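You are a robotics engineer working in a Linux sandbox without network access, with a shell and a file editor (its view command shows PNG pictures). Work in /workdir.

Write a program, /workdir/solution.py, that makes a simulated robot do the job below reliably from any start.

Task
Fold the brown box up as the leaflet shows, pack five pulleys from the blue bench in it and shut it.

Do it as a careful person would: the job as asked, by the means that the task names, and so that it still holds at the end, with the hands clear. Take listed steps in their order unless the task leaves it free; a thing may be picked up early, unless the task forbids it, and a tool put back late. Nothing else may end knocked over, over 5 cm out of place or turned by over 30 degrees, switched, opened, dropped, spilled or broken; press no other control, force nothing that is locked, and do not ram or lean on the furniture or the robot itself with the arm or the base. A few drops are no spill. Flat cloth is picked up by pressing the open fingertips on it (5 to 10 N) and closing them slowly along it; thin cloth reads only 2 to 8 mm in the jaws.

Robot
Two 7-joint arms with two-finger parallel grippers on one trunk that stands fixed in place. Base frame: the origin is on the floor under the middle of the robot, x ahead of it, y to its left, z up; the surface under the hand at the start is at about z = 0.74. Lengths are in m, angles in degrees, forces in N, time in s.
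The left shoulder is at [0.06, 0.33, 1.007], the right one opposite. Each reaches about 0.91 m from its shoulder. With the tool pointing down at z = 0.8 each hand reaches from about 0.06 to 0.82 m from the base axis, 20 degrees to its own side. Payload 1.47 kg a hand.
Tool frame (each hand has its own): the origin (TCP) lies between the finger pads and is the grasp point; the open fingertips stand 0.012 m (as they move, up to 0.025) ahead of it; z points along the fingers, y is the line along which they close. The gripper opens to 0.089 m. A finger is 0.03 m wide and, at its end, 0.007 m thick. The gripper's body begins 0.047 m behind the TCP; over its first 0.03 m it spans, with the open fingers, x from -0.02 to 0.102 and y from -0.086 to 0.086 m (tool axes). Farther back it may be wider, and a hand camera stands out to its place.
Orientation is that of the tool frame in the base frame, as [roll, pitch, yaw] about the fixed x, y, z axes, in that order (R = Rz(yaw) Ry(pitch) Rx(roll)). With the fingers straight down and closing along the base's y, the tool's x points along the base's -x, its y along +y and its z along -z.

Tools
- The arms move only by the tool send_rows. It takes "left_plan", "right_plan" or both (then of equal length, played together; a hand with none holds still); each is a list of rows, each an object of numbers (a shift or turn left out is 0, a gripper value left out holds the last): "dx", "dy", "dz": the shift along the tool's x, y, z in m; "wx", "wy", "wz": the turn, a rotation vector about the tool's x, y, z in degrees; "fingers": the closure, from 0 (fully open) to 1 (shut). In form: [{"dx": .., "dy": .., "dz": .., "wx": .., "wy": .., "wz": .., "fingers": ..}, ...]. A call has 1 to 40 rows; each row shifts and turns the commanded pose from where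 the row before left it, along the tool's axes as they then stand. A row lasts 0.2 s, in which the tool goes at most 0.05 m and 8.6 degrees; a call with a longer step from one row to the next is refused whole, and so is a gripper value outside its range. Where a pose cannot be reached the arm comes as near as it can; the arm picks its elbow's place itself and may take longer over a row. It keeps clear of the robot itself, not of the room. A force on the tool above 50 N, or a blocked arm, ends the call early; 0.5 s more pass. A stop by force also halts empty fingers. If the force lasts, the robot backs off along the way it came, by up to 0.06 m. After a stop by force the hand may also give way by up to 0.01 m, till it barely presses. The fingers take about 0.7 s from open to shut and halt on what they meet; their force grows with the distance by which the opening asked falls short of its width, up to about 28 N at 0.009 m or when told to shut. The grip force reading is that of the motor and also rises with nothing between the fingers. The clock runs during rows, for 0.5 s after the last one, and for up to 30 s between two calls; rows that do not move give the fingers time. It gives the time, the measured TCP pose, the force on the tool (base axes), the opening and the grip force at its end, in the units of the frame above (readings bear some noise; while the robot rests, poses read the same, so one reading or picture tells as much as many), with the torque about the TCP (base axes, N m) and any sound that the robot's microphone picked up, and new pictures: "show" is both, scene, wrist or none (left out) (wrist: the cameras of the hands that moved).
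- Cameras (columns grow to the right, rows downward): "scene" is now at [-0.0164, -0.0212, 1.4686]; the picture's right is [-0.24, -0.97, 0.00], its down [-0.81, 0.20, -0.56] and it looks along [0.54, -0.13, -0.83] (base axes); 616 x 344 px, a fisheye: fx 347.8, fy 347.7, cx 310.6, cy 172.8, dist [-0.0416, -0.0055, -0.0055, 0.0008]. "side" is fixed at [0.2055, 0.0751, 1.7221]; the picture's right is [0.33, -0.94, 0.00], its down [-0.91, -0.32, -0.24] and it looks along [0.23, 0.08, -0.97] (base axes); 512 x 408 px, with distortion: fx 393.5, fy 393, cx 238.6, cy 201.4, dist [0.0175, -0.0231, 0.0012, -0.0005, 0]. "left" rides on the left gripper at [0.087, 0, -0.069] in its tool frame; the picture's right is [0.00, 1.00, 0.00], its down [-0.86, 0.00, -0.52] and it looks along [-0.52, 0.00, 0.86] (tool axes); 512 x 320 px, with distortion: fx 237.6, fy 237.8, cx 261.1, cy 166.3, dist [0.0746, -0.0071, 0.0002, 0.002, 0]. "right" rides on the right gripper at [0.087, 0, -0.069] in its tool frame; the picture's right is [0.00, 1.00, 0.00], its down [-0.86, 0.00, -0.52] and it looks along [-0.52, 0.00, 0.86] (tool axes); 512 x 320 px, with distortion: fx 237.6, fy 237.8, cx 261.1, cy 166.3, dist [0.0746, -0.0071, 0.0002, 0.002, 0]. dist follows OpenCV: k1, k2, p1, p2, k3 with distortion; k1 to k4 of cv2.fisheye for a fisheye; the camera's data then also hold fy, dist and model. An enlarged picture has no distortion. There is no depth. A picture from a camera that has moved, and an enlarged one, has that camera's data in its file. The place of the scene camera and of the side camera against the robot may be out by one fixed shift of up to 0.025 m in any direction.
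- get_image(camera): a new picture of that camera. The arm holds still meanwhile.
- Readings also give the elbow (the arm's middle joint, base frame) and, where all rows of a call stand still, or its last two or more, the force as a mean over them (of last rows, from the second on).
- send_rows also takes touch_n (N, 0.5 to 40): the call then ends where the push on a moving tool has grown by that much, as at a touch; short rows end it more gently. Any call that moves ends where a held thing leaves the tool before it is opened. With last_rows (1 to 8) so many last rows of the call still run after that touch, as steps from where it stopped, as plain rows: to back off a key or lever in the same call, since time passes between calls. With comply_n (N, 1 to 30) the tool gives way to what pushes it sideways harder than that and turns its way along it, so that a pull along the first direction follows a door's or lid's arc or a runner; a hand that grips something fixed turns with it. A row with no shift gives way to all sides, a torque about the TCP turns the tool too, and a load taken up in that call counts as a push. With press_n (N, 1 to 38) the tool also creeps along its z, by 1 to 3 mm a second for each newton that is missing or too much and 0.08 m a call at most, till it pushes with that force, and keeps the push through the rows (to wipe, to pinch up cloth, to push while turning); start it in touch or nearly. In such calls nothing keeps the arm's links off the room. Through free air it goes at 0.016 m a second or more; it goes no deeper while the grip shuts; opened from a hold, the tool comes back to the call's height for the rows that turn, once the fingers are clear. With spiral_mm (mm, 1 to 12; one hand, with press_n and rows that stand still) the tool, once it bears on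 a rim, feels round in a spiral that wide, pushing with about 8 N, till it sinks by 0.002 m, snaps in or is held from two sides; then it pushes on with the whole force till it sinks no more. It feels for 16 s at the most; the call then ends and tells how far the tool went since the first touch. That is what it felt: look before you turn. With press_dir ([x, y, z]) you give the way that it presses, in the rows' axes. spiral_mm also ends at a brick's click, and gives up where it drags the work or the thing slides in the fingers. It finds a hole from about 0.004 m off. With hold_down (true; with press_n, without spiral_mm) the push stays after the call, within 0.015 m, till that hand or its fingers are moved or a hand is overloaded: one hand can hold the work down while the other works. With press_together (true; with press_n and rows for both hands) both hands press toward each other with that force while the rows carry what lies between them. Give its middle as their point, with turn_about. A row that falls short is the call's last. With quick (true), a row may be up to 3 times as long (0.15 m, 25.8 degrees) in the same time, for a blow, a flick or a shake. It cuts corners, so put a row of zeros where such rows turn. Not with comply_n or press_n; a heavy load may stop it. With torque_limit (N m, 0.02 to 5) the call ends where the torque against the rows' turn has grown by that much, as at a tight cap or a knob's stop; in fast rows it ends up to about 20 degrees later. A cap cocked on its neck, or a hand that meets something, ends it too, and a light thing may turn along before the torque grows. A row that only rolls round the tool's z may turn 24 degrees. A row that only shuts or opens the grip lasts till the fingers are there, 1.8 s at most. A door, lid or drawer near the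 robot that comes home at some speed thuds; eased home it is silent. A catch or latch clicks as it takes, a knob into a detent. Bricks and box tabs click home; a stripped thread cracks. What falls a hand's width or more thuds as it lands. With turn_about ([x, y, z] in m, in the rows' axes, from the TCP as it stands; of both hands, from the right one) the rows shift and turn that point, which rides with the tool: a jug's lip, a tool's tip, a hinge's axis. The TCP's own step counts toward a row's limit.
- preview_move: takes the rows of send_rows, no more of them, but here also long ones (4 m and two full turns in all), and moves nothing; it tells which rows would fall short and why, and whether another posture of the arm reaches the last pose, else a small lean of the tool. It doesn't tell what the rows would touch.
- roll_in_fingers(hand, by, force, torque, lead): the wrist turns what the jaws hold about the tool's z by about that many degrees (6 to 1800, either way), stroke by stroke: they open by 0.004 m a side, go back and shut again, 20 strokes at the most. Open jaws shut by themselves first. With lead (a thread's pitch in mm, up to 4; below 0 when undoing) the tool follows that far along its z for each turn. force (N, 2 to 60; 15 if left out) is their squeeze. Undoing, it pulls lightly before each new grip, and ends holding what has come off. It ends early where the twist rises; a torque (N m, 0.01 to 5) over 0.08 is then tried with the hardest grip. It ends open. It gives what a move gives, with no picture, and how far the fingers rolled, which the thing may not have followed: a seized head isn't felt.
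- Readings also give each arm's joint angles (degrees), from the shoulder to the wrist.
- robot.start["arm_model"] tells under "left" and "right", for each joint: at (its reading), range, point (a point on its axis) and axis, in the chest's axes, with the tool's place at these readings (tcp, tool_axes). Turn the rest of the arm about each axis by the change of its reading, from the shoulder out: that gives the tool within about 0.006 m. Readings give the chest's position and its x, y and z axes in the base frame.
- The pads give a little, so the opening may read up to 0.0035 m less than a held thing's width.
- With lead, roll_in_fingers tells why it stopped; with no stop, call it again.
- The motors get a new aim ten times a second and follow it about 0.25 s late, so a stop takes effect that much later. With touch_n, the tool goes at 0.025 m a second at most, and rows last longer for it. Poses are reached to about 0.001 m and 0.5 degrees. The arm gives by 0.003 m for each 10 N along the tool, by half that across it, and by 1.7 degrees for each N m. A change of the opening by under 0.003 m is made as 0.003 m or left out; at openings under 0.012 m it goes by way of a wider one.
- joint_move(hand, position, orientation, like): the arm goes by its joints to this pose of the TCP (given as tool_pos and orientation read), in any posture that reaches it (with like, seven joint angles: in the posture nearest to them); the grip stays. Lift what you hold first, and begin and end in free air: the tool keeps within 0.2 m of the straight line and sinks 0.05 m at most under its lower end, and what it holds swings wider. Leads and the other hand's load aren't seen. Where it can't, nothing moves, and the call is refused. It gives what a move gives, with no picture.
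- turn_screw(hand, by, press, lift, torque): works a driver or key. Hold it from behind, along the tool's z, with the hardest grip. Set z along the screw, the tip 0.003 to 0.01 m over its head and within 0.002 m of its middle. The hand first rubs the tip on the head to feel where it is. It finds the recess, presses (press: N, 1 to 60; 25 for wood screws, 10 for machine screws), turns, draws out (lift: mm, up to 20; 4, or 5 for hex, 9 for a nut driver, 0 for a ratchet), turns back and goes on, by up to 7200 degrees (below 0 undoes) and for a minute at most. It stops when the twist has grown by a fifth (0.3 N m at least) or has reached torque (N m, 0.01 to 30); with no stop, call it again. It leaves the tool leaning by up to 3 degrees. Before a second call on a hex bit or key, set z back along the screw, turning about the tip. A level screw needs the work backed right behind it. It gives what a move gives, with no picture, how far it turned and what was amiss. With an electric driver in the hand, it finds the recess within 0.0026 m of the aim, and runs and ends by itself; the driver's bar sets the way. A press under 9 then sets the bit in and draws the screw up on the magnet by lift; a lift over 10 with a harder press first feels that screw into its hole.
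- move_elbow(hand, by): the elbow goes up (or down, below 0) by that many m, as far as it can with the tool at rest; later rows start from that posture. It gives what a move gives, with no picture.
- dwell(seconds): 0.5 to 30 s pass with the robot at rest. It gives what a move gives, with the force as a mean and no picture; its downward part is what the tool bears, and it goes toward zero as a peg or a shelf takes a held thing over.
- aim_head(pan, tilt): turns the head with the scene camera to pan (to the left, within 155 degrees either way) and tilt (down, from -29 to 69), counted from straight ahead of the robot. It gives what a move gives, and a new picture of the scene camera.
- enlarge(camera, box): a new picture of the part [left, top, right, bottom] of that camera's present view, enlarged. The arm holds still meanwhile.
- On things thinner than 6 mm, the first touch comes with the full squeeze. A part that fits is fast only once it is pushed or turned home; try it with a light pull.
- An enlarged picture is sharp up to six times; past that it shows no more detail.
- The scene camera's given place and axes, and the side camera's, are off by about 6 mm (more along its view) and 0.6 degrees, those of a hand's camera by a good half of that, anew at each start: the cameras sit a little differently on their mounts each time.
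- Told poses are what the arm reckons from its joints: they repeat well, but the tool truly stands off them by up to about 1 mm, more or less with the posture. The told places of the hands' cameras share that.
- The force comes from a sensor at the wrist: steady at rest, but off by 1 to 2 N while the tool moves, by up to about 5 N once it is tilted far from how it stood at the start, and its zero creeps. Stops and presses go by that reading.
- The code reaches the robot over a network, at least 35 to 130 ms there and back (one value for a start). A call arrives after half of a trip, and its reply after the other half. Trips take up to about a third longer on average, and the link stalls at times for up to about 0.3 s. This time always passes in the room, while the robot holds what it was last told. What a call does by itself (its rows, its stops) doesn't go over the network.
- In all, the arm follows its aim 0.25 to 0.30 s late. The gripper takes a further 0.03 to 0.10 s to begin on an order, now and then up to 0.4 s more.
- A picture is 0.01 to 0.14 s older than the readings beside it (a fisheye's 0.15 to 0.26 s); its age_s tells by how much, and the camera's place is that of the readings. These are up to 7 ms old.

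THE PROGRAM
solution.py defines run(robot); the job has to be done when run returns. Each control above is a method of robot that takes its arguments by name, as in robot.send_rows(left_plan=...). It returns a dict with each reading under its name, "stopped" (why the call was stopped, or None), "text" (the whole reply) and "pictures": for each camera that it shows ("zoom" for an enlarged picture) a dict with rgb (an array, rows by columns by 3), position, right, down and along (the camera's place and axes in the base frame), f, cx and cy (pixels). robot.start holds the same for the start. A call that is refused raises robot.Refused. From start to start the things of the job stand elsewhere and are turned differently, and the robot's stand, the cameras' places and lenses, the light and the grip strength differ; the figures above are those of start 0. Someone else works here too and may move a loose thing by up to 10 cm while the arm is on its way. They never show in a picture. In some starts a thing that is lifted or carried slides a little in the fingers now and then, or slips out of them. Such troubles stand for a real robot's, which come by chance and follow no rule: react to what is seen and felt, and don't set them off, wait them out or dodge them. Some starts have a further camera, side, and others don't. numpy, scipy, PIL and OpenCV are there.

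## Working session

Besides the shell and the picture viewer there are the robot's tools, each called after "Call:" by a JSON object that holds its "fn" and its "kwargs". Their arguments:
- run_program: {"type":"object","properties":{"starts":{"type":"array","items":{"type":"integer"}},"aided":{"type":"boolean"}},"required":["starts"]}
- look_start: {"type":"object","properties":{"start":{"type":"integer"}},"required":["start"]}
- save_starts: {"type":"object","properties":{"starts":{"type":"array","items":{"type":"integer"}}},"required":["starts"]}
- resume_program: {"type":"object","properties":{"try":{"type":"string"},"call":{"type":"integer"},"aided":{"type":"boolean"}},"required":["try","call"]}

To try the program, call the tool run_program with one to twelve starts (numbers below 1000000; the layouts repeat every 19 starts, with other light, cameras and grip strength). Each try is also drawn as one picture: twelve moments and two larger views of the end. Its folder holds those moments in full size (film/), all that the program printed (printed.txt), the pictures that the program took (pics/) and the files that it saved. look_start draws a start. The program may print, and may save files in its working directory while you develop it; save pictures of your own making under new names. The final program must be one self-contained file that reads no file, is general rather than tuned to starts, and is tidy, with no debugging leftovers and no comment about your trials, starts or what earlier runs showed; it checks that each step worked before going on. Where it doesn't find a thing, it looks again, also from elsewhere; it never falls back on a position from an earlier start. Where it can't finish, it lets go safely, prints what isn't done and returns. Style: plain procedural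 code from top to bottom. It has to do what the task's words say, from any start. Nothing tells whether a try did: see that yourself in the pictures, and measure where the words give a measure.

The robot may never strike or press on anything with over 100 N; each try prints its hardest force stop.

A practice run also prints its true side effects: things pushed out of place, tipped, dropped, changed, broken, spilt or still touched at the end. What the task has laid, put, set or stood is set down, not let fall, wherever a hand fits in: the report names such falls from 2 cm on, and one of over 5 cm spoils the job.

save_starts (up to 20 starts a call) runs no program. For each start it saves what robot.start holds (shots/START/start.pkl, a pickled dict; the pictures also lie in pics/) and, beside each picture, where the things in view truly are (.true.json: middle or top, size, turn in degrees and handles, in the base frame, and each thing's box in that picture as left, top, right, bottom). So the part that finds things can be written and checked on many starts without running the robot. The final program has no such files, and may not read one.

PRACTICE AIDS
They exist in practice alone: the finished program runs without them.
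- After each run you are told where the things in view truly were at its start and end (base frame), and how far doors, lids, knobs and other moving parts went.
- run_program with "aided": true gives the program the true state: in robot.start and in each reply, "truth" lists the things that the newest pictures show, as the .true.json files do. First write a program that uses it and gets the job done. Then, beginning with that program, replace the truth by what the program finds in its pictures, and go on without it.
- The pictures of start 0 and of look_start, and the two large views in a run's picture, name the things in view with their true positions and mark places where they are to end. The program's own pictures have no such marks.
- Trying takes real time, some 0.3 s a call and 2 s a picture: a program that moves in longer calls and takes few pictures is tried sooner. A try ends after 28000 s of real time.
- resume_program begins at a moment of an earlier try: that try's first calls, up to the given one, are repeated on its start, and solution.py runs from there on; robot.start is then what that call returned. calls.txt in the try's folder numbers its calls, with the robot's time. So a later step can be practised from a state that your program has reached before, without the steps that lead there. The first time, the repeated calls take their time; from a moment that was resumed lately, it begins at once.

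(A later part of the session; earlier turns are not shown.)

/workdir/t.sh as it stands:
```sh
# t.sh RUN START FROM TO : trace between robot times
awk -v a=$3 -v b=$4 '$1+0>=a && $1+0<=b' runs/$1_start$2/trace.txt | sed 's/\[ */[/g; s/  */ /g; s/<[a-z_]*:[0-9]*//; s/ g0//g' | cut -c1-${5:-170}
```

```bash
cd /workdir && cat dev/steps.py
```

```text
# ---------------------------------------------------------------- ways of handling

def pin(hand, point, axes, newtons, height=CARD):
    """Presses the card down on the bench with the shut fingertips, and keeps pressing."""
    goal = at([*point, height + 0.003], axes, SHUT, lowest_part(axes))
    move(hand, [(goal[0] + 0.07 * Z, *goal[1:])])
    S.aim[hand] = pose(hand)
    check_box_in_place()
    feel_to(hand, goal)
    press(hand, newtons)
    relief = force(hand) * [0.00055, 0.00055, 0]
    move(hand, [moved(hand, relief)])
    S.pins[hand] = (0.002 + 0.0003 * newtons) * Z - relief
    press(hand, newtons, rows=2, hold_down=True)


def check_box_in_place():
    if bare_share(snapshot("scene")) > 0.04:
        raise Failed("the box has moved")


def pinch(hand, point, axes, gap):
    """Slides the fingers over a panel's edge and shuts them on it."""
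    move(hand, [at(point - 0.065 * axes[:, 2], axes, closure(gap))])
    S.aim[hand] = pose(hand)
    feel_to(hand, at(point, axes))
    move(hand, [at(point, axes, SHUT)])
    if S.now[hand + "_finger_gap"] < 0.001:
        raise Failed("the fingers missed the card")


def let_go(hand, gap=0.04):
    position, axes = S.aim[hand]
    move(hand, [(position, axes, closure(gap))])
    move(hand, [(position - 0.07 * axes[:, 2], axes, None)])


def on_panel(hinge, angle, lever, axes, depth, flat=-V):
    """The waypoint for pushing onward a panel that stands at an angle from the way it points when flat."""
    return touching(hinge + lever * (Z * sin(angle) + flat * cos(angle)), flat * sin(angle) - Z * cos(angle), axes, depth - CARD / 2)


def back_off():
    """Lets go of the card and draws both hands back along their fingers."""
    for hand in HANDS:
        with suppress(Failed):
            resync(hand)
            unpin(hand)
            position, axes = S.aim[hand]
            if 0.001 < S.now[hand + "_finger_gap"] < 0.02:
                move(hand, [(position, axes, closure(0.03))])
            move(hand, [(position - 0.05 * axes[:, 2], axes, None)], step=0.015)
        S.aim[hand] = pose(hand)


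def pulley_grip(pulley, others):
    """The way to hold a pulley that keeps the fingers farthest from the others."""
    def room(yaw):
        closing = grip_axes(yaw)[:2, 1]
        return min([np.linalg.norm(pulley + side * 0.04 * closing - other) for other in others for side in (-1, 1)] + [0.06])
    return grip_axes(max((180, 200, 160, 220, 140, 240, 260), key=room))


def holds_pulley():
    return abs(S.now["right_finger_gap"] - 2 * PULLEY_RADIUS) < 0.006


def pick_pulley(pulley, others):
    """Looks at a pulley again from close by, and grips it."""
    axes = pulley_grip(pulley, others)
    move("right", [above(pulley, 0.11, axes, closure(0.075))])
    S.aim["right"] = pose("right")
    near = [seen for seen in find_pulleys([snapshot("right")]) if np.linalg.norm(seen - pulley) < 0.02]
    if not near:
        raise Failed("the pulley has moved")
    move("right", [above(near[0], 0.06, axes)])
    feel_to("right", above(near[0], 0.026, axes))
    move("right", [above(near[0], 0.025, axes, SHUT)])
    if not holds_pulley():
        move("right", [moved("right", [0, 0, 0], closure(0.075))])
        raise Failed("the fingers missed the pulley")


def put_pulley(spot, axes, height):
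    """Carries the gripped pulley at a height to a spot and sets it down there, the last of the way very slowly."""
    start, start_axes = S.aim["right"]
    move("right", [above(start, height, start_axes), above(spot, height, axes)])
    if not holds_pulley():
        raise Failed("the pulley slipped out")
    if not move("right", [above(spot, 0.034, axes)], step=0.004, touch_n=3):
        move("right", [above(spot, 0.019, axes)], step=0.0012, touch_n=3)
    if holds_pulley() and pose("right")[0][2] > BENCH_Z + 0.045:
        raise Failed("the pulley met something on its way down")
    move("right", [moved("right", [0, 0, 0], closure(0.06))])
    lift_hand("right")


def carry_pulley(pulley, others, spot, axes, height):
    """Takes a pulley to a spot, or else back to where it lay."""
    pick_pulley(pulley, others)
    home = S.aim["right"]
    try:
        put_pulley(spot, axes, height)
    except Failed:
        if holds_pulley():
            put_pulley(*home, height)
        raise


def sort_pulleys():
    """The pulleys in the box, in the box's frame, and those outside it."""
    inside, outside = [], []
    for pulley in find_pulleys(S.views[::-1]):
        local = S.axes[:2, :2].T @ (pulley - S.origin[:2])
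        if np.abs(local).max() < SIDE_HINGE:
            inside.append(local)
        else:
            outside.append(pulley)
    return inside, outside


# ---------------------------------------------------------------- laying out the work

def find_blank():
    move_hands({hand: [above((min(S.aim[hand][0][0], 0.42), S.aim[hand][0][1]), 0.34, S.aim[hand][1], OPEN)] for hand in HANDS})
    travel("right", above((0.35, -0.38), 0.31, grip_axes(180)))
    travel("left", above((0.30, 0.58), 0.31, grip_axes(270)))
    for pan, tilt in ((8, 57), (30, 50), (-15, 50)):
        note(S.robot.aim_head(pan=pan, tilt=tilt))
        scene = snapshot("scene")
        if search_box(scene) > 0.4:
            fit_box([scene], [], reach=0.04)
            views = watch()
            fit_box(views[1:], [], reach=0.05)
            fit_box(views, [], ["scene"], reach=0.05)
            return views
    raise Failed("the blank is not in view")


def in_the_way(points, margin=0.0):
    """Which points lie where the box is to be worked on, or on its way there."""
    points = np.reshape(points, (-1, 2))
    path = np.concatenate([edge_points(folded_panels(place, S.folds))[0, :, :2] for place in np.linspace(box_place(), S.goal, 9)])
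    return (points[:, 1] > BLANK_Y - 0.255 - margin) | (cKDTree(path).query(points)[0] < 0.04 + margin)


def clear_the_way():
    """Moves the pulleys that are in the way to free spots on the bench."""
    pulleys = sort_pulleys()[1]
    xs, ys = np.arange(S.edge, S.edge + 0.40, 0.005), np.arange(-0.36, 0, 0.005)
    bench = np.any([sample(view.warmth, project(view, bench_grid(xs, ys, 0))) < BLUE for view in S.views], axis=0)
    room = 0.005 * cv2.distanceTransform(np.pad(np.uint8(bench), 1), cv2.DIST_L2, 5)[1:-1, 1:-1]
    spots = bench_grid(xs, ys, 0)[room > 0.042, :2]
    spots = spots[(spots[:, 0] < 0.62) & ~in_the_way(spots, 0.012)]
    for index in np.argsort([-pulley[1] for pulley in pulleys]):
        pulley, others = pulleys[index], pulleys[:index] + pulleys[index + 1:]
        if in_the_way(pulley, 0.004).any():
            if len(spots) == 0:
                raise Failed("there is no free spot for a pulley")
            spot = max(spots, key=lambda s: min([0.085] + [np.linalg.norm(s - o) for o in others]) - 0.01 * np.linalg.norm(s - pulley))
            carry_pulley(pulley, others, spot, pulley_grip(spot, others), 0.055)
            pulleys[index] = spot


def drag_box():
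    """Slides the box under both hands' fingertips to its place, and a little beyond, since the fingers give."""
    points = {"left": np.array([0, 0.2, CARD]), "right": np.array([0, -0.125, CARD])}
    axes = {"left": grip_axes(270), "right": grip_axes(180, -15, -15)}
    if S.folds.get("front wall", 0) > 5:
        points["right"], axes["right"] = np.array([0, -0.035, CARD]), S.axes @ grip_axes(270, 0, -15)
    start, way = box_place(), S.goal - box_place()
    beyond = 1.1 + 0.002 / max(np.linalg.norm(way[:2]), 0.01)

    def plans(stages):
        result = {hand: [] for hand in HANDS}
        for share, height in stages:
            set_box(*(start + way * share))
            for hand in HANDS:
                result[hand].append((to_world(points[hand] + height * Z) - axes[hand] @ lowest_part(axes[hand]), axes[hand], SHUT))
        return result

    move_hands(plans([(0, 0.12), (0, 0.07)]))
    S.aim = {hand: pose(hand) for hand in HANDS}
    check_box_in_place()
    if move_hands(plans([(0, 0.003)]), touch_n=7):
        raise Failed("the fingers met something on their way")
    move_hands(plans([(0, -0.004)]), step=0.002)
    move_hands(plans([(share, -0.004) for share in np.linspace(0, beyond, 9)[1:]]), step=0.012)
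    move_hands(plans([(beyond, 0.1)]))
    set_box(*S.goal)


def calibrate_cameras():
    """Finds how the cameras sit on their mounts from views of the flat blank with the hands turned two ways."""
    move_hands({"left": [at([0.03, 0.30, 0.16], grip_axes(270), OPEN)], "right": [at([0.03, -0.04, 0.16], grip_axes(270), OPEN)]})
    hold(0.5)
    turned = [snapshot(hand) for hand in HANDS]
    fit_box(locate({}) + turned, [], CAMERAS, reach=0.012)


# ---------------------------------------------------------------- the sides and their ears

def pad_pose(hinge, inward, length, angle, lean, axes, depth):
    """The waypoint at which the open gripper's outer pad bears on a panel that stands at an angle about its hinge."""
    axes = turn(np.cross(inward, Z), lean) @ axes
    outward = -inward * cos(angle) + Z * sin(angle)
    normal = inward * sin(angle) + Z * cos(angle)
    edge = hinge + length * outward + CARD / 2 * (Z - normal)
    slope = min(lean, 90 - angle)
    point = edge + 0.011 * (inward * sin(slope) - Z * cos(slope)) + depth * (inward * cos(slope) + Z * sin(slope))
    return at(point, axes, OPEN, np.array([lowest_part(axes)[0], -HALF_GAP * np.sign((axes.T @ inward)[1]), OPEN_TIP]))


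def score_far_side():
    """Starts the far side's crease: one hand holds it down, the other tilts the blank up by its overhanging edge."""
    def pad(angle, depth):
        return pad_pose(np.array([SIDE_HINGE, -0.06, 0]), U, 2 * SIDE_HINGE + SIDE_WIDTH, angle, 20, grip_axes(270, 0, -15), depth)

    pin("left", (SIDE_HINGE + SIDE_WIDTH / 2 + 0.004, 0.07), grip_axes(270, 0, 15), 35)
    approach("right", pad(0, -0.008), 0.08)
    move("right", [pad(0, 0.0035)], step=0.006)
    move("right", [pad(a, 0.0035) for a in (2, 5, 10, 16, 22, 28, 34, 40, 46, 52)], step=0.025)
    hold(2)
    move("right", [pad(a, 0.0) for a in range(45, 0, -5)] + [pad(0, -0.008)], step=0.025)


def fold_side(side):
    """Folds a side right over with the open gripper's pad and holds it there, so that it stands when it springs back."""
    if side < 0:
        pin("left", (0, 0.07), grip_axes(270, 0, 20), 35)
        hand, v, axes = "right", -0.05, grip_axes(270, 0, -20)
    else:
        pin("right", (0, -0.07), grip_axes(270, 0, -20), 35)
        hand, v, axes = "left", 0.06, grip_axes(270, 0, 15)

    def pad(angle, depth):
        return pad_pose(np.array([side * SIDE_HINGE, v, 0]), -side * U, SIDE_WIDTH, angle, np.interp(angle, [60, 100], [20, 0]), axes, depth)

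    start = max(S.folds.get(SIDES[side] + " side", 0), 0)
    first = pad(start, 0)
    approach(hand, (first[0] + 0.011 * side * S.axes @ U, *first[1:]))
    move(hand, [pad(start, 0.003)], step=0.006)
    move(hand, [pad(a, np.interp(a, [90, 140], [0.003, 0])) for a in np.linspace(start, 161, 16)[1:]], step=0.012)
    hold(6)
    move(hand, [pad(a, -0.002) for a in np.linspace(151, 80, 5)], step=0.02)
    lift_hand(hand, 0.05)


def fold_ear(hand, side, hinge_v, first_lean, last_lean):
    """Swings an ear far round with the shut fingers and holds it there. The fingers never lean over the ear."""
    along, inward = np.sign(hinge_v) * V, -side * U
    hinge = np.array([side * SIDE_HINGE, hinge_v, 0.007])

    def finger(angle, slack=0.0):
        axes = grip_axes(270, *(np.interp(angle, [15, 75], leans) for leans in zip(first_lean, last_lean)))
        normal = inward * cos(angle) - along * sin(angle)
        behind = 0.0105 * abs(cos(angle)) + 0.0165 * abs(sin(angle)) + slack
        point = hinge + 0.035 * (along * cos(angle) + inward * sin(angle)) - behind * normal
        return at(point + (axes @ (TIP - lowest_part(axes)))[2] * Z, axes, SHUT)

    approach(hand, finger(0, 0.036))
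    move(hand, [finger(a) for a in np.linspace(0, 158, 12)], step=0.018)
    hold(3)
    last = finger(80, 0.006)
    move(hand, [finger(115, 0.002), last, (last[0] + 0.07 * Z, *last[1:])])


def stand_side(hand, side, v, axes):
    """Pushes a side upright again from outside."""
    def finger(u):
        return at([side * u, v, 0.036], axes, SHUT)

    approach(hand, finger(SIDE_HINGE + 0.04), 0.05)
    move(hand, [finger(SIDE_HINGE + 0.007)], step=0.012)
    move(hand, [finger(SIDE_HINGE + 0.02), moved(hand, [side * 0.013, 0, 0.05])])


def fold_back_ear(side):
    pin("right", (0, -0.07), grip_axes(270, 0, -20), 35)
    fold_ear("left", side, BACK_EAR_HINGE, *(((0, 15), (0, 15)) if side > 0 else ((0, 35), (10, 15))))


def fold_front_ear(side):
    pin("left", (0, 0.135), grip_axes(270, 0, 20), 30)
    fold_ear("right", side, FRONT_EAR_HINGE, (0, -15), (0, -15))
    stand_side("right", side, -0.05, grip_axes(270, 0, -15))


# ---------------------------------------------------------------- the front and back walls

FRONT_HINGE, BACK_HINGE = np.array([0, -WALL_HINGE, CARD / 2]), np.array([0, WALL_HINGE, CARD / 2])
LID_HINGE = BACK_HINGE + WALL_HEIGHT * Z


def tilt_box(hand, grip, axes, hinge, angle):
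    """Starts a wall's crease: pinches a side and tilts the box by it, while the other hand holds the wall down."""
    other, away = HANDS[hand == "left"], np.sign(hinge[1])

    def tilt_to(goal, **options):
        swing(hand, hinge, -away * U, goal - angle_between(S.axes @ axes, S.aim[hand][1]), **options)

    pinch(hand, grip, axes, 0.045)
    with suppress(OutOfReach):
        tilt_to(angle)
    hold(5)
    tilt_to(angle - 20)
    unpin(other)
    move(other, [moved(other, [0, away * 0.01, 0.02]), moved(other, [0, away * 0.06, 0.19])], step=0.02)
    tilt_to(12)
    tilt_to(0, touch_n=6)
    let_go(hand)


def score_front_wall():
    pin("right", (0, -0.138), grip_axes(180, 0, -25), 35)
    tilt_box("left", np.array([SIDE_HINGE, 0.06, 0.025]), grip_axes(270, 0, 20), FRONT_HINGE, 42)


def roll_front_wall():
    """The right hand raises the wall and bends it over; the left rolls the inner wall down until its tabs click home."""
    outside, inside = grip_axes(180, 0, -40), grip_axes(180, 0, 40)
    foot = FRONT_HINGE + 0.025 * U
    top = foot + WALL_HEIGHT * Z
    knee = top + WALL_TOP * V - 0.05 * U
    back = np.array([knee[0], -WALL_HINGE - CARD / 2, 0.025])
    bent_over = S.folds.get("wall top", 0) + S.folds.get("inner wall", 0) > 80
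    pin("left", (0.025, 0.05), grip_axes(180, 0, 25), 30)
    if bent_over:
        approach("right", touching(back, -V, outside, -0.05))
        move("right", [touching(back, -V, outside, 0.001)], step=0.005)
    else:
        approach("right", at(foot + [0, -0.125, 0.010], outside, SHUT))
        move("right", [at(foot + [0, -0.100, 0.010], outside)] + [on_panel(foot, a, 0.088, outside, 0.002) for a in np.linspace(18, 88, 9)], step=0.012)
        move("right", [on_panel(top, a, np.interp(a, [100, 150, 180], [0.041, 0.039, 0.030]), outside, np.interp(a, [100, 180], [0.002, 0]))
                       for a in range(100, 181, 10)], step=0.004)
    unpin("left")
    move("left", [moved("left", 0.07 * Z)])
    approach("left", on_panel(knee, 180, 0.035, inside, -0.01), 0.03)
    move("left", [on_panel(knee, a, 0.035, inside, 0.003) for a in (180, 190, 200)], step=0.004)
    if not bent_over:
        move("right", [moved("right", [0, -0.01, 0.01]), touching(back + 0.035 * Z + 0.05 * U, -V, outside, -0.025), touching(back, -V, outside, -0.02)], step=0.02)
        move("right", [touching(back, -V, outside, 0.001)], step=0.005)
    move("left", [on_panel(knee, a, 0.035, inside, 0.003) for a in np.linspace(208, 260, 8)], step=0.004)
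    squeezes = 0
    while squeezes < 14 and force("left")[1] < (29 if (where("left") - where("right"))[1] < 0.021 else 34):
        move_hands({"left": [moved("left", [0, -0.0025, 0.0009])], "right": [moved("right", [0, 0.002, -0.0009])]}, step=0.002)
        squeezes += 1
    for _ in range(12):
        if S.clicks >= 2 or where("left")[2] < 0.011:
            break
        move_hands({"left": [moved("left", -0.0018 * Z)], "right": [moved("right", 0.0008 * Z)]}, step=0.001)
    move_hands({"left": [moved("left", [0, 0.05, 0.015])], "right": [moved("right", -0.045 * V)]}, step=0.005)


def seat_tabs():
    pin("right", (0, -0.0915), grip_axes(180), 33, 0.053)


def score_back_wall():
    pin("left", (0.03, 0.136), grip_axes(180, 0, 40), 35)
    tilt_box("right", np.array([-SIDE_HINGE, -0.03, 0.028]), grip_axes(270, 0, -45), BACK_HINGE, 56)


# ---------------------------------------------------------------- the lid

def raise_lid():
    """Stands the back wall up by the lid's flap, then starts the creases of the wings and the flap by twisting them."""
    place, along = box_place(), grip_axes(180, 0, 90)
    flap_hinge = np.array([0, LID_END, CARD / 2])
    pin("right", (0, -0.02), grip_axes(180, 0, -20), 30)
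    slope = S.folds["back wall"] + 2
    lid_frame(slope)
    move("left", [at([0, 0.42, 0.10], grip_axes(180, 0, 75))])
    pinch("left", flap_hinge + 0.014 * V, along, 0.06)
    swing("left", BACK_HINGE, U, 92 - slope)
    hold(5)
    swing("left", BACK_HINGE, U, -62)
    let_go("left", 0.06)
    set_box(*place)
    lid_frame(30)
    for side in SIDES:
        hinge = np.array([side * WING_HINGE, 0.285, CARD / 2])
        pinch("left", hinge + side * 0.027 * U, along, 0.08)
        swing("left", hinge, -side * V, 95)
        hold(2)
        swing("left", hinge, side * V, 40)
        let_go("left", 0.02)
    pinch("left", flap_hinge + 0.014 * V, along, 0.08)
    swing("left", flap_hinge, U, 75)
    swing("left", BACK_HINGE, U, -28)
    let_go("left", 0.03)
    set_box(*place)


def press_over(hinge, flat, peak):
    """Pushes a standing panel of the lid right over with the left hand's shut fingertips and holds it there."""
    def finger(angle, depth):
        return on_panel(hinge, angle, np.interp(angle, [100, 150], [0.028, 0.019]), grip_axes(180, 0, 25), depth, flat)

    first = finger(45, 0)
    pin("right", (0, 0.18), grip_axes(270, 0, -35), 30)
    approach("left", (first[0] + 0.02 * S.axes @ flat, *first[1:]))
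    move("left", [finger(a, 0.002) for a in np.linspace(45, peak, 12)], step=0.01)
    hold(6)
    move("left", [finger(a, -0.001) for a in np.linspace(peak, 85, 6)] + [finger(75, -0.003)], step=0.008)
    move("left", [moved("left", 0.06 * Z), moved("left", [0, 0.06, 0.14])])


def crease_wing(side):
    """A wing has to stand square, or it lands on the box's side."""
    press_over(np.array([side * WING_HINGE, 0.275, CARD / 2]), side * U, 160)


def crease_flap():
    """The flap is to spring outward, since its rub on the front wall keeps the lid shut."""
    press_over(np.array([0, LID_END + 0.002, CARD / 2]), V, 105)


PLACES = np.array([(0, 0.004), (0.048, 0.046), (-0.048, 0.046), (0.048, -0.038), (-0.048, -0.038)])


def pack():
    inside, outside = sort_pulleys()
    move("left", [above((S.origin[0], S.origin[1] + 0.40), 0.28, grip_axes(180))])
    outside.sort(key=lambda pulley: pulley[1])
    while outside and len(inside) < PULLEY_COUNT:
        place = max(PLACES, key=lambda p: min([0.056] + [np.linalg.norm(p - other) for other in inside]))
        carry_pulley(outside.pop(), outside, to_world([*place, 0]), S.axes @ grip_axes(180), 0.09)
        inside.append(place)


def on_flap(lid, flap, axes, depth):
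    return on_panel(LID_HINGE + LID_LENGTH * (Z * cos(lid) - V * sin(lid)), 90 + lid + flap, 0.02, axes, depth, V)


def shut_lid():
    """The left hand swings the lid over, the right tucks the flap in and presses it home; the idle hand backs the box."""
    outside, low, behind = grip_axes(180, 0, -35), grip_axes(180, 0, -50), grip_axes(180, 0, 45)
    front, back = np.array([0, -WALL_HINGE - CARD / 2, 0.025]), np.array([0, WALL_HINGE + CARD / 2, 0.035])
    approach("right", touching(front, -V, low, -0.015))
    check_box_in_place()
    move("right", [touching(front, -V, low)], step=0.005)
    approach("left", at(BACK_HINGE + [0, 0.255, 0.009], behind, SHUT))
    move("left", [at(BACK_HINGE + [0, 0.222, 0.009], behind)] + [on_panel(BACK_HINGE, a, 0.217, behind, 0, V) for a in np.linspace(8, 90, 14)], step=0.02)
    move("left", [on_panel(LID_HINGE, a, 0.158, behind, 0, V) for a in np.linspace(96, 152, 10)], step=0.015)
    move("right", [touching(front, -V, low, -0.03), at([0, -0.17, 0.14], outside)])
    approach("right", on_flap(62, 64, outside, 0), 0.04)
    move("left", [moved("left", [0, 0.02, 0.03]), touching(back + 0.07 * Z, V, behind, -0.03), touching(back, V, behind, -0.025)])
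    move("left", [touching(back, V, behind, 0.001)], step=0.006)
    move("right", [on_flap(lid, flap, outside, depth) for lid, flap, depth in
                   ((63, 80, 0.002), (66, 100, 0.005), (72, 102, 0.005), (77, 102, 0.005), (80, 100, 0.005), (82, 98, 0.004))], step=0.004)
    hold(5)
    move("right", [moved("right", -0.015 * V)], step=0.004)
    move("right", [moved("right", 0.05 * Z), at([0, -0.072, 0.11], outside)])
    move("right", [at([0, -0.072, 0.052], outside)], touch_n=6)
    hold(4)
    move("right", [moved("right", 0.02 * Z)], step=0.004)
    move("left", [moved("left", 0.02 * V)], step=0.004)
    hold(3)
```

```bash
cd /workdir && cat dev/dbg.py dev/main.py dev/m1.py dev/m2.py
```

```text
# ---- development only
import pickle, time, sys, os
np.set_printoptions(precision=4,suppress=True,linewidth=200)
S.truth={};S.fresh=set();S.pul=[];S.calls=0
TR=open('trace.txt','w');LOG=open('log.txt','w')
_print=print
def print(*a,**k):
    if 'file' not in k:
        _print(*a,file=LOG,flush=True);_print(*a,file=TR,flush=True)
    _print(*a,**k)
NAMES={'left side':'near side','right side':'far side','left front ear':'near front ear','right front ear':'far front ear','left back ear':'near back ear','right back ear':'far back ear','left lid wing':'near wing','right lid wing':'far wing','lid flap':'flap'}
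def short(k): return ''.join(w[0] for w in k.split())+{'lid':'id','flap':'l','far wing':'g','near wing':'g'}.get(k,'')
def take(r):
    for t in r.get('truth',[]) or []:
        k=t['name'].replace('brown box ','');k=NAMES.get(k,k)
        if k=='pulley': S.pul.append(np.array(t['centre']))
        else: S.truth[k]=t;S.fresh.add(k)
def caller():
    f=sys._getframe(2);out=[]
    while f and len(out)<2:
        n=f.f_code.co_name
        if n not in('move','move_hands','note','_mh','approach','feel_to','<listcomp>','wrapped'): out.append(f'{n}:{f.f_lineno}')
        f=f.f_back
    return '<'.join(out)
_note=note
def note(r):
    take(r);r=_note(r)
    heard=[l for l in r.get('text','').split('\n') if 'heard' in l]
    print(S.now['time_s'],caller(),*[f"{h[0]} {np.round(where(h)*1000,1)} F{np.round(force(h),1)} g{S.now[h+'_finger_gap']*1000:.0f}" for h in HANDS],*heard,r.get('stopped') or '',file=TR,flush=True)
    return r
def snapshot(camera):
    r=S.robot.get_image(camera=camera);take(r)
    return view_of(camera,r['pictures'][camera])
def report(tag):
    s=f"{tag} t{S.now['time_s']:.0f} box {box_place()[:2]*1000//1} {S.yaw:.1f}"
    if 'brown box' in S.fresh:
        b=S.truth['brown box'];s+=f" err {np.round((S.origin[:2]-b['centre'][:2])*1000,1)} {S.yaw-b['yaw']:.1f}"
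    for k in PANELS:
        t=S.truth[k]['now'] if k in S.fresh and 'now' in S.truth[k] else None
        e=S.folds.get(k,0)
        if k in S.show or (t is not None and abs(t-e)>6): s+=f" {short(k)}={e:.0f}"+(f"/{t:.0f}" if t is not None else '')
    print(s,file=TR,flush=True);print(s,file=LOG,flush=True)
_locate=locate
def locate(expected):
    S.fresh=set();S.pul=[];c=time.process_time();v=_locate(expected);S.show=list(expected)
    f=sys._getframe(1);report((f.f_locals['step'].__name__+str(f.f_locals['arguments'] or '') if 'step' in f.f_locals else f.f_code.co_name)+f' cpu{time.process_time()-c:.0f} bare{bare_share(v[0]):.3f}')
    pickle.dump((box_place(),S.folds,S.mounts,S.bench_warmth,S.edge,S.goal),open(f"state_{S.now['time_s']:.0f}.pkl",'wb'))
    return v
_cal=calibrate_cameras
def calibrate_cameras():
    _cal();report(f'calibrated {S.edge:.3f}');print({k:np.round(v*[1000,1000,1000,1,1,1],1).tolist() for k,v in S.mounts.items()},file=TR)
_fb=find_blank
def find_blank():
    S.show=[];v=_fb();report('found');return v
_bs=bare_share
def bare_share(v):
    b=_bs(v)
    if sys._getframe(1).f_code.co_name=='check_box_in_place': print('bare',round(b,4),file=TR)
    return b
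_fp=find_pulleys
def find_pulleys(views):
    P=_fp(views)
    print('pulleys',len(P),[np.round(p,3).tolist() for p in P],[np.round(1000*min((p-t[:2] for t in S.pul),key=np.linalg.norm)).tolist() for p in P if S.pul],file=TR);return P
def resume(robot,state):
    if 'arm_model' not in robot.start: robot.start['arm_model']=pickle.load(open('/workdir/shots/0/start.pkl','rb'))['arm_model']
    begin(robot);S.show=[]
    place,S.folds,S.mounts,S.bench_warmth,S.edge,S.goal=pickle.load(open(state,'rb'));set_box(*place)
def probe(tag,cams='scene,left'):
    S.fresh=set()
    for c in cams.split(','): snapshot(c)
    b=S.truth.get('brown box',{})
    print(tag,' '.join(f"{short(k)}={S.truth[k]['now']:.1f}" for k in PANELS if k in S.fresh and 'now' in S.truth[k] and abs(S.truth[k]['now'])>0.9),b.get('centre'),b.get('yaw'),file=TR,flush=True)

# ---------------------------------------------------------------- the job

SIDE_NAMES = ("near side", "far side")
CLOSE, ROUGH = np.array([0.006, 0.02, 4]), np.array([0.02, 0.025, 6])


def tried(step, *arguments):
    """Does a step; where it goes wrong, lets go of the card. Tells whether it ran to its end."""
    place = box_place()
    try:
        step(*arguments)
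        return True
    except (Failed, S.robot.Refused) as reason:
        print(f"{step.__name__} was broken off: {reason}")
        set_box(*place)
        back_off()
        return False


def make_ready(tolerance):
    """Sees to it that no pulley is in the way and that the box lies at its place."""
    for _ in range(8):
        if in_the_way(sort_pulleys()[1]).any():
            tried(clear_the_way)
        elif np.any(np.abs(S.goal - box_place()) > tolerance):
            tried(drag_box)
        else:
            return
        locate({})
    raise Failed("the box could not be brought to its place")


def attempt(step, *arguments, expected, loose=(), tolerance=ROUGH, done=lambda: True):
    """Does a step and looks at the result until each expected fold (name: angle, least angle) stands."""
    for _ in range(4):
        if tolerance is not None:
            make_ready(tolerance)
        tried(step, *arguments)
        locate({**{name: S.folds[name] for name in loose}, **{name: angle for name, (angle, _) in expected.items()}})
        if done() and all(S.folds[name] >= least for name, (_, least) in expected.items()):
            return
    raise Failed(f"{step.__name__} did not work")


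def lay_out():
    """The blank is to lie square, with its near side a little over the bench's edge."""
    def measure_edge():
        S.edge = find_bench_edge(survey[1:])
        S.goal = np.array([S.edge + SIDE_HINGE + SIDE_WIDTH - OVERHANG, BLANK_Y, 0])

    survey = find_blank()
    measure_edge()
    make_ready(2 * ROUGH)
    calibrate_cameras()
    measure_edge()


def fold_sides():
    attempt(score_far_side, expected={"far side": (16, 8)}, tolerance=CLOSE)
    attempt(fold_side, -1, expected={"near side": (84, 62), "near front ear": (-12, -90), "near back ear": (-12, -90)},
            loose=["far side"], tolerance=1.3 * CLOSE)
    attempt(fold_side, 1, expected={"far side": (86, 70), "far front ear": (-10, -90), "far back ear": (-10, -90)}, loose=["near side"])


def fold_ears():
    for step, end in ((fold_back_ear, "back"), (fold_front_ear, "front")):
        for side in (1, -1):
            attempt(step, side, expected={f"{SIDES[side]} {end} ear": (87, 60)}, loose=SIDE_NAMES)


def fold_front_wall():
    attempt(score_front_wall, expected={"front wall": (19, 8)}, loose=SIDE_NAMES)
    S.folds.update({"near side": 89, "far side": 89, "near front ear": 90, "far front ear": 90})
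    S.clicks = 0
    attempt(roll_front_wall, expected={"front wall": (90, 80), "wall top": (80, 0), "inner wall": (99, 0)}, done=lambda: S.clicks > 0)
    S.folds.update({"front wall": 90, "wall top": 90, "inner wall": 90})
    attempt(seat_tabs, expected={"front wall": (90, 80)})


def fold_lid():
    S.goal[1] = BOX_Y
    attempt(score_back_wall, expected={"back wall": (18, 10)}, tolerance=np.array([0.02, 0.012, 5]))
    attempt(raise_lid, expected={"back wall": (9, -90), "near wing": (52, 30), "far wing": (52, 30), "flap": (39, 20)}, tolerance=None)
    for side in (1, -1):
        attempt(crease_wing, side, expected={SIDES[side] + " wing": (95, 89)}, loose=["back wall"], tolerance=None)
    attempt(crease_flap, expected={"flap": (60, 48)}, loose=["back wall", "near wing", "far wing"], tolerance=None)


def pack_pulleys():
    for _ in range(8):
        tried(pack)
        locate({})
        if len(sort_pulleys()[0]) >= PULLEY_COUNT:
            return
    raise Failed("not all pulleys could be packed")


def shut_box():
    attempt(shut_lid, expected={"back wall": (88, 80), "lid": (93, 84), "flap": (86, 0)}, tolerance=None)


def run(robot):
    begin(robot)
    stages = (lay_out, fold_sides, fold_ears, fold_front_wall, fold_lid, pack_pulleys, shut_box)
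    for index, stage in enumerate(stages):
        try:
            stage()
        except (Failed, robot.Refused) as reason:
            back_off()
            print(f"Stopped: {reason}. Not done: " + ", ".join(rest.__name__.replace("_", " ") for rest in stages[index:]) + ".")
            return
    print("The box is folded, packed and shut.")

_run=run
def run(robot):
    try: _run(robot);print('DONE')
    except Exception as e:
        import traceback
        traceback.print_exc(file=LOG);LOG.flush();print('END',repr(e)[:200])

def run(robot):
    resume(robot,'/workdir/runs/053_start35/state_602.pkl')
    for side in (1, -1):
        attempt(crease_wing, side, expected={SIDES[side] + " wing": (95, 89)}, loose=["back wall"], tolerance=None)
    attempt(crease_flap, expected={"flap": (60, 48)}, loose=["back wall", "near wing", "far wing"], tolerance=None)
    pack_pulleys()
    shut_box()
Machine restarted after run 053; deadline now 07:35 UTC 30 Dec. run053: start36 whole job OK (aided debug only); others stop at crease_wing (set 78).
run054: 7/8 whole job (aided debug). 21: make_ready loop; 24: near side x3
```

```bash
cd /workdir && cat runs/054_start21/log.txt | cut -c1-150; grep -n "drag_box" runs/054_start21/trace.txt | sed 's/\[ */[/g; s/  */ /g; s/<[a-z_]*:[0-9]*//; s/ g0//g' | cut -c1-170 | head -40
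```

```text
found t15 box [504. 100.] 26.6 err [ 4.7 -0.7] -0.4
make_ready cpu0 bare0.000 t35 box [504. 100.] 26.6 err [ 4.7 -0.8] -0.4
make_ready cpu1 bare0.000 t54 box [377. 179.] 6.1 err [ 5.  -1.1] 0.1
calibrate_cameras cpu0 bare0.000 t64 box [378. 179.] 6.1 err [ 5.1 -1. ] 0.1
calibrated 0.233 t64 box [373. 180.] 6.1 err [ 0.9 -0.4] 0.1
make_ready cpu0 bare0.000 t81 box [358. 180.] 3.7 err [ 0.9 -0.6] -0.3
make_ready cpu0 bare0.000 t97 box [357. 180.] 3.4 err [0.9 0.2] 0.4
make_ready cpu0 bare0.000 t112 box [356. 180.] 3.1 err [-0.1  0. ] 0.1
make_ready cpu0 bare0.000 t128 box [356. 180.] 3.1 err [0.9 0.1] 0.1
make_ready cpu0 bare0.000 t144 box [355. 180.] 2.9 err [1.  0.3] -0.1
make_ready cpu0 bare0.000 t159 box [355. 180.] 2.7 err [ 0.6 -0.3] -0.3
make_ready cpu0 bare0.000 t175 box [354. 180.] 2.5 err [ 0.8 -0.3] 0.5
make_ready cpu0 bare0.000 t190 box [354. 180.] 2.3 err [1.  0.5] 0.3
Stopped: the box could not be brought to its place. Not done: fold sides, fold ears, fold front wall, fold lid, pack pulleys, shut box.
DONE
22:39.9 drag_box:764 l [0.2 201.1 72.5] F[0. 0.3 0. ] r [13.6 -126.2 78.1] F[0.3 -0.3 -0.2] 
24:43.2 drag_box:767 l [0.6 200.3 5.5] F[0. 0.3 0.3] r [13.7 -124.9 11.3] F[0.1 -0.4 -0.3] 
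25:44.6 drag_box:769 l [0.7 200.3 2.8] F[-3.4 2.6 11.2] r [13.9 -124.9 8.4] F[-3.4 -0.6 7. ] 
26:50.0 drag_box:770 l [2.5 199.7 3. ] F[1.2 -2.8 8.3] r [14.3 -117.4 7.9] F[2.7 -0.6 4.8] 
27:51.2 drag_box:771 l [-0.4 199.8 103.2] F[0.2 0. -0.2] r [11.6 -119. 107.6] F[0.4 -0.4 -0.6] 
38:69.0 drag_box:764 l [-0.5 199.1 72.8] F[0.2 0.2 0.4] r [12.7 -119.8 77.9] F[0.5 -0.4 -0.4] 
40:72.4 drag_box:767 l [-0.3 199.7 5.7] F[0. 0.2 0.2] r [12.9 -120.8 10.9] F[0.4 -0. -0.2] 
41:73.8 drag_box:769 l [1. 199.9 2.8] F[-2.5 -0. 10.1] r [13.2 -120.5 7.8] F[-1.7 -2.5 6.9] 
42:76.0 drag_box:770 l [3.8 200. 3. ] F[1.3 0. 7.9] r [15.9 -117.4 7.8] F[3.6 -0.1 5.1] 
43:77.9 drag_box:771 l [0.2 199.9 102.6] F[-0.1 -0. 0. ] r [12.1 -118.7 106.8] F[0.2 0. -0.4] 
47:85.2 drag_box:764 l [-0.7 200. 72.9] F[-0.2 0.2 0.2] r [12.3 -120.1 77.4] F[-0. -0.1 -0.6] 
49:88.5 drag_box:767 l [0.3 199.4 6.1] F[-0.2 0. 0. ] r [12.2 -118.1 11.5] F[0.1 -0.3 -0.3] 
50:89.9 drag_box:769 l [0.6 199.5 2.7] F[-4.3 -0.2 11.6] r [12.9 -118.3 7.6] F[-1.6 -2.1 7.3] 
51:92.1 drag_box:770 l [1.8 199.9 2.7] F[-3.1 -0.3 11. ] r [14.3 -116.6 7.9] F[3.2 0.2 4.2] 
52:93.7 drag_box:771 l [0.6 199.1 103.4] F[-0.2 0.2 0.1] r [12. -117.8 108.7] F[0.2 -0.4 -1. ] 
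56:100.9 drag_box:764 l [-0.1 199.4 72.6] F[0.3 0.1 -0.3] r [12.4 -119.6 77.8] F[0.5 -0.4 -0.2] 
58:104.3 drag_box:767 l [0.4 199.5 6. ] F[0. 0.5 -0.1] r [12. -120.3 11.7] F[0.1 -0. -0.2] 
59:105.7 drag_box:769 l [0.3 199.6 3. ] F[-4.7 -0.2 11.9] r [12.2 -119.7 7.6] F[0.1 -1.3 4.8] 
60:107.9 drag_box:770 l [1.4 199.8 3. ] F[-3.2 -0.5 10.8] r [14.2 -118.2 8.1] F[3. 0.3 4. ] 
61:109.1 drag_box:771 l [0.3 199.5 103.2] F[0.1 0.2 0.2] r [12. -119.6 108.3] F[0.3 0.1 -0.7] 
65:116.5 drag_box:764 l [-0.4 199.6 72.3] F[-0.1 0.1 0.2] r [12.9 -119. 77.2] F[0.2 -0. -0.2] 
67:119.9 drag_box:767 l [0. 199.9 6.2] F[0.1 -0.1 0. ] r [11.8 -119. 11.3] F[0.7 -0.1 -0.3] 
68:121.3 drag_box:769 l [0.4 200.2 2.7] F[-4.5 -0.3 12. ] r [11.8 -119. 7.7] F[-0.8 -1.6 5.1] 
69:123.5 drag_box:770 l [1. 200. 2.7] F[-3.2 -0.1 11. ] r [14.3 -116.7 7.9] F[2.5 0.4 4. ] 
70:124.7 drag_box:771 l [-0.6 199.4 103. ] F[0.2 0.2 -0.4] r [11.4 -118.3 108.4] F[0.4 -0.1 -0.8] 
74:131.9 drag_box:764 l [0.5 199.3 73.2] F[-0.2 0.4 -0.3] r [12. -120.1 77.4] F[0.5 -0.3 -0.1] 
76:135.3 drag_box:767 l [-0.1 199.5 6.2] F[-0.2 0.1 0. ] r [12.9 -119.3 11.1] F[0.4 -0.3 -0.1] 
77:136.7 drag_box:769 l [-0.3 199.7 2.8] F[-4.4 -0.1 11.9] r [12.6 -118.6 7.3] F[-1.6 -1.8 6.4] 
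78:138.8 drag_box:770 l [0.5 199.7 2.8] F[-4.3 -0.3 12.5] r [15.5 -116.6 7.6] F[4.1 0.1 5.7] 
79:140.4 drag_box:771 l [-1. 199.6 103.8] F[-0.1 0.2 -0.2] r [11.9 -118.4 107.2] F[0.2 0.1 -0.2] 
83:148.0 drag_box:764 l [-0.8 199.5 72.7] F[-0.2 -0.1 0.4] r [13.2 -120.2 77.1] F[0.4 -0.1 0. ] 
85:151.3 drag_box:767 l [0.2 200.3 6.1] F[0. 0.2 0.1] r [12.3 -118.9 10.6] F[0.8 0.6 -0.8] 
86:152.8 drag_box:769 l [1.2 200.4 2.8] F[-4.6 -0.6 11.9] r [11.8 -118.7 7.2] F[-0.7 -2.4 5.9] 
87:154.9 drag_box:770 l [2.1 200.7 2.8] F[-3.2 -0.7 11.5] r [14.6 -117.9 7.8] F[3.6 0.6 5. ] 
88:156.1 drag_box:771 l [0.5 199.7 103. ] F[-0.3 0.1 0.1] r [11.1 -118.3 108.7] F[0.2 -0.1 -0.1] 
92:163.6 drag_box:764 l [-0.1 199.5 72.5] F[-0.1 0. 0.2] r [11.5 -119.6 77.4] F[0.5 -0.1 -0.2] 
94:166.9 drag_box:767 l [0.4 200.2 5.7] F[0.1 -0. -0.2] r [12.8 -118.6 11.7] F[0.3 -0.2 -0.5] 
95:168.3 drag_box:769 l [0.6 200.1 2.7] F[-4.5 -0.3 11.9] r [12.4 -118.5 7.4] F[-0.2 -2.6 6.4] 
96:170.5 drag_box:770 l [1.7 200.9 2.7] F[-3.2 -0.5 11.4] r [16.5 -117. 7.9] F[4.2 0.2 5.4] 
97:171.7 drag_box:771 l [0.7 199.9 103.1] F[-0.1 -0.1 0. ] r [12. -118.1 108.3] F[0.3 -0.2 -0.6] 
```

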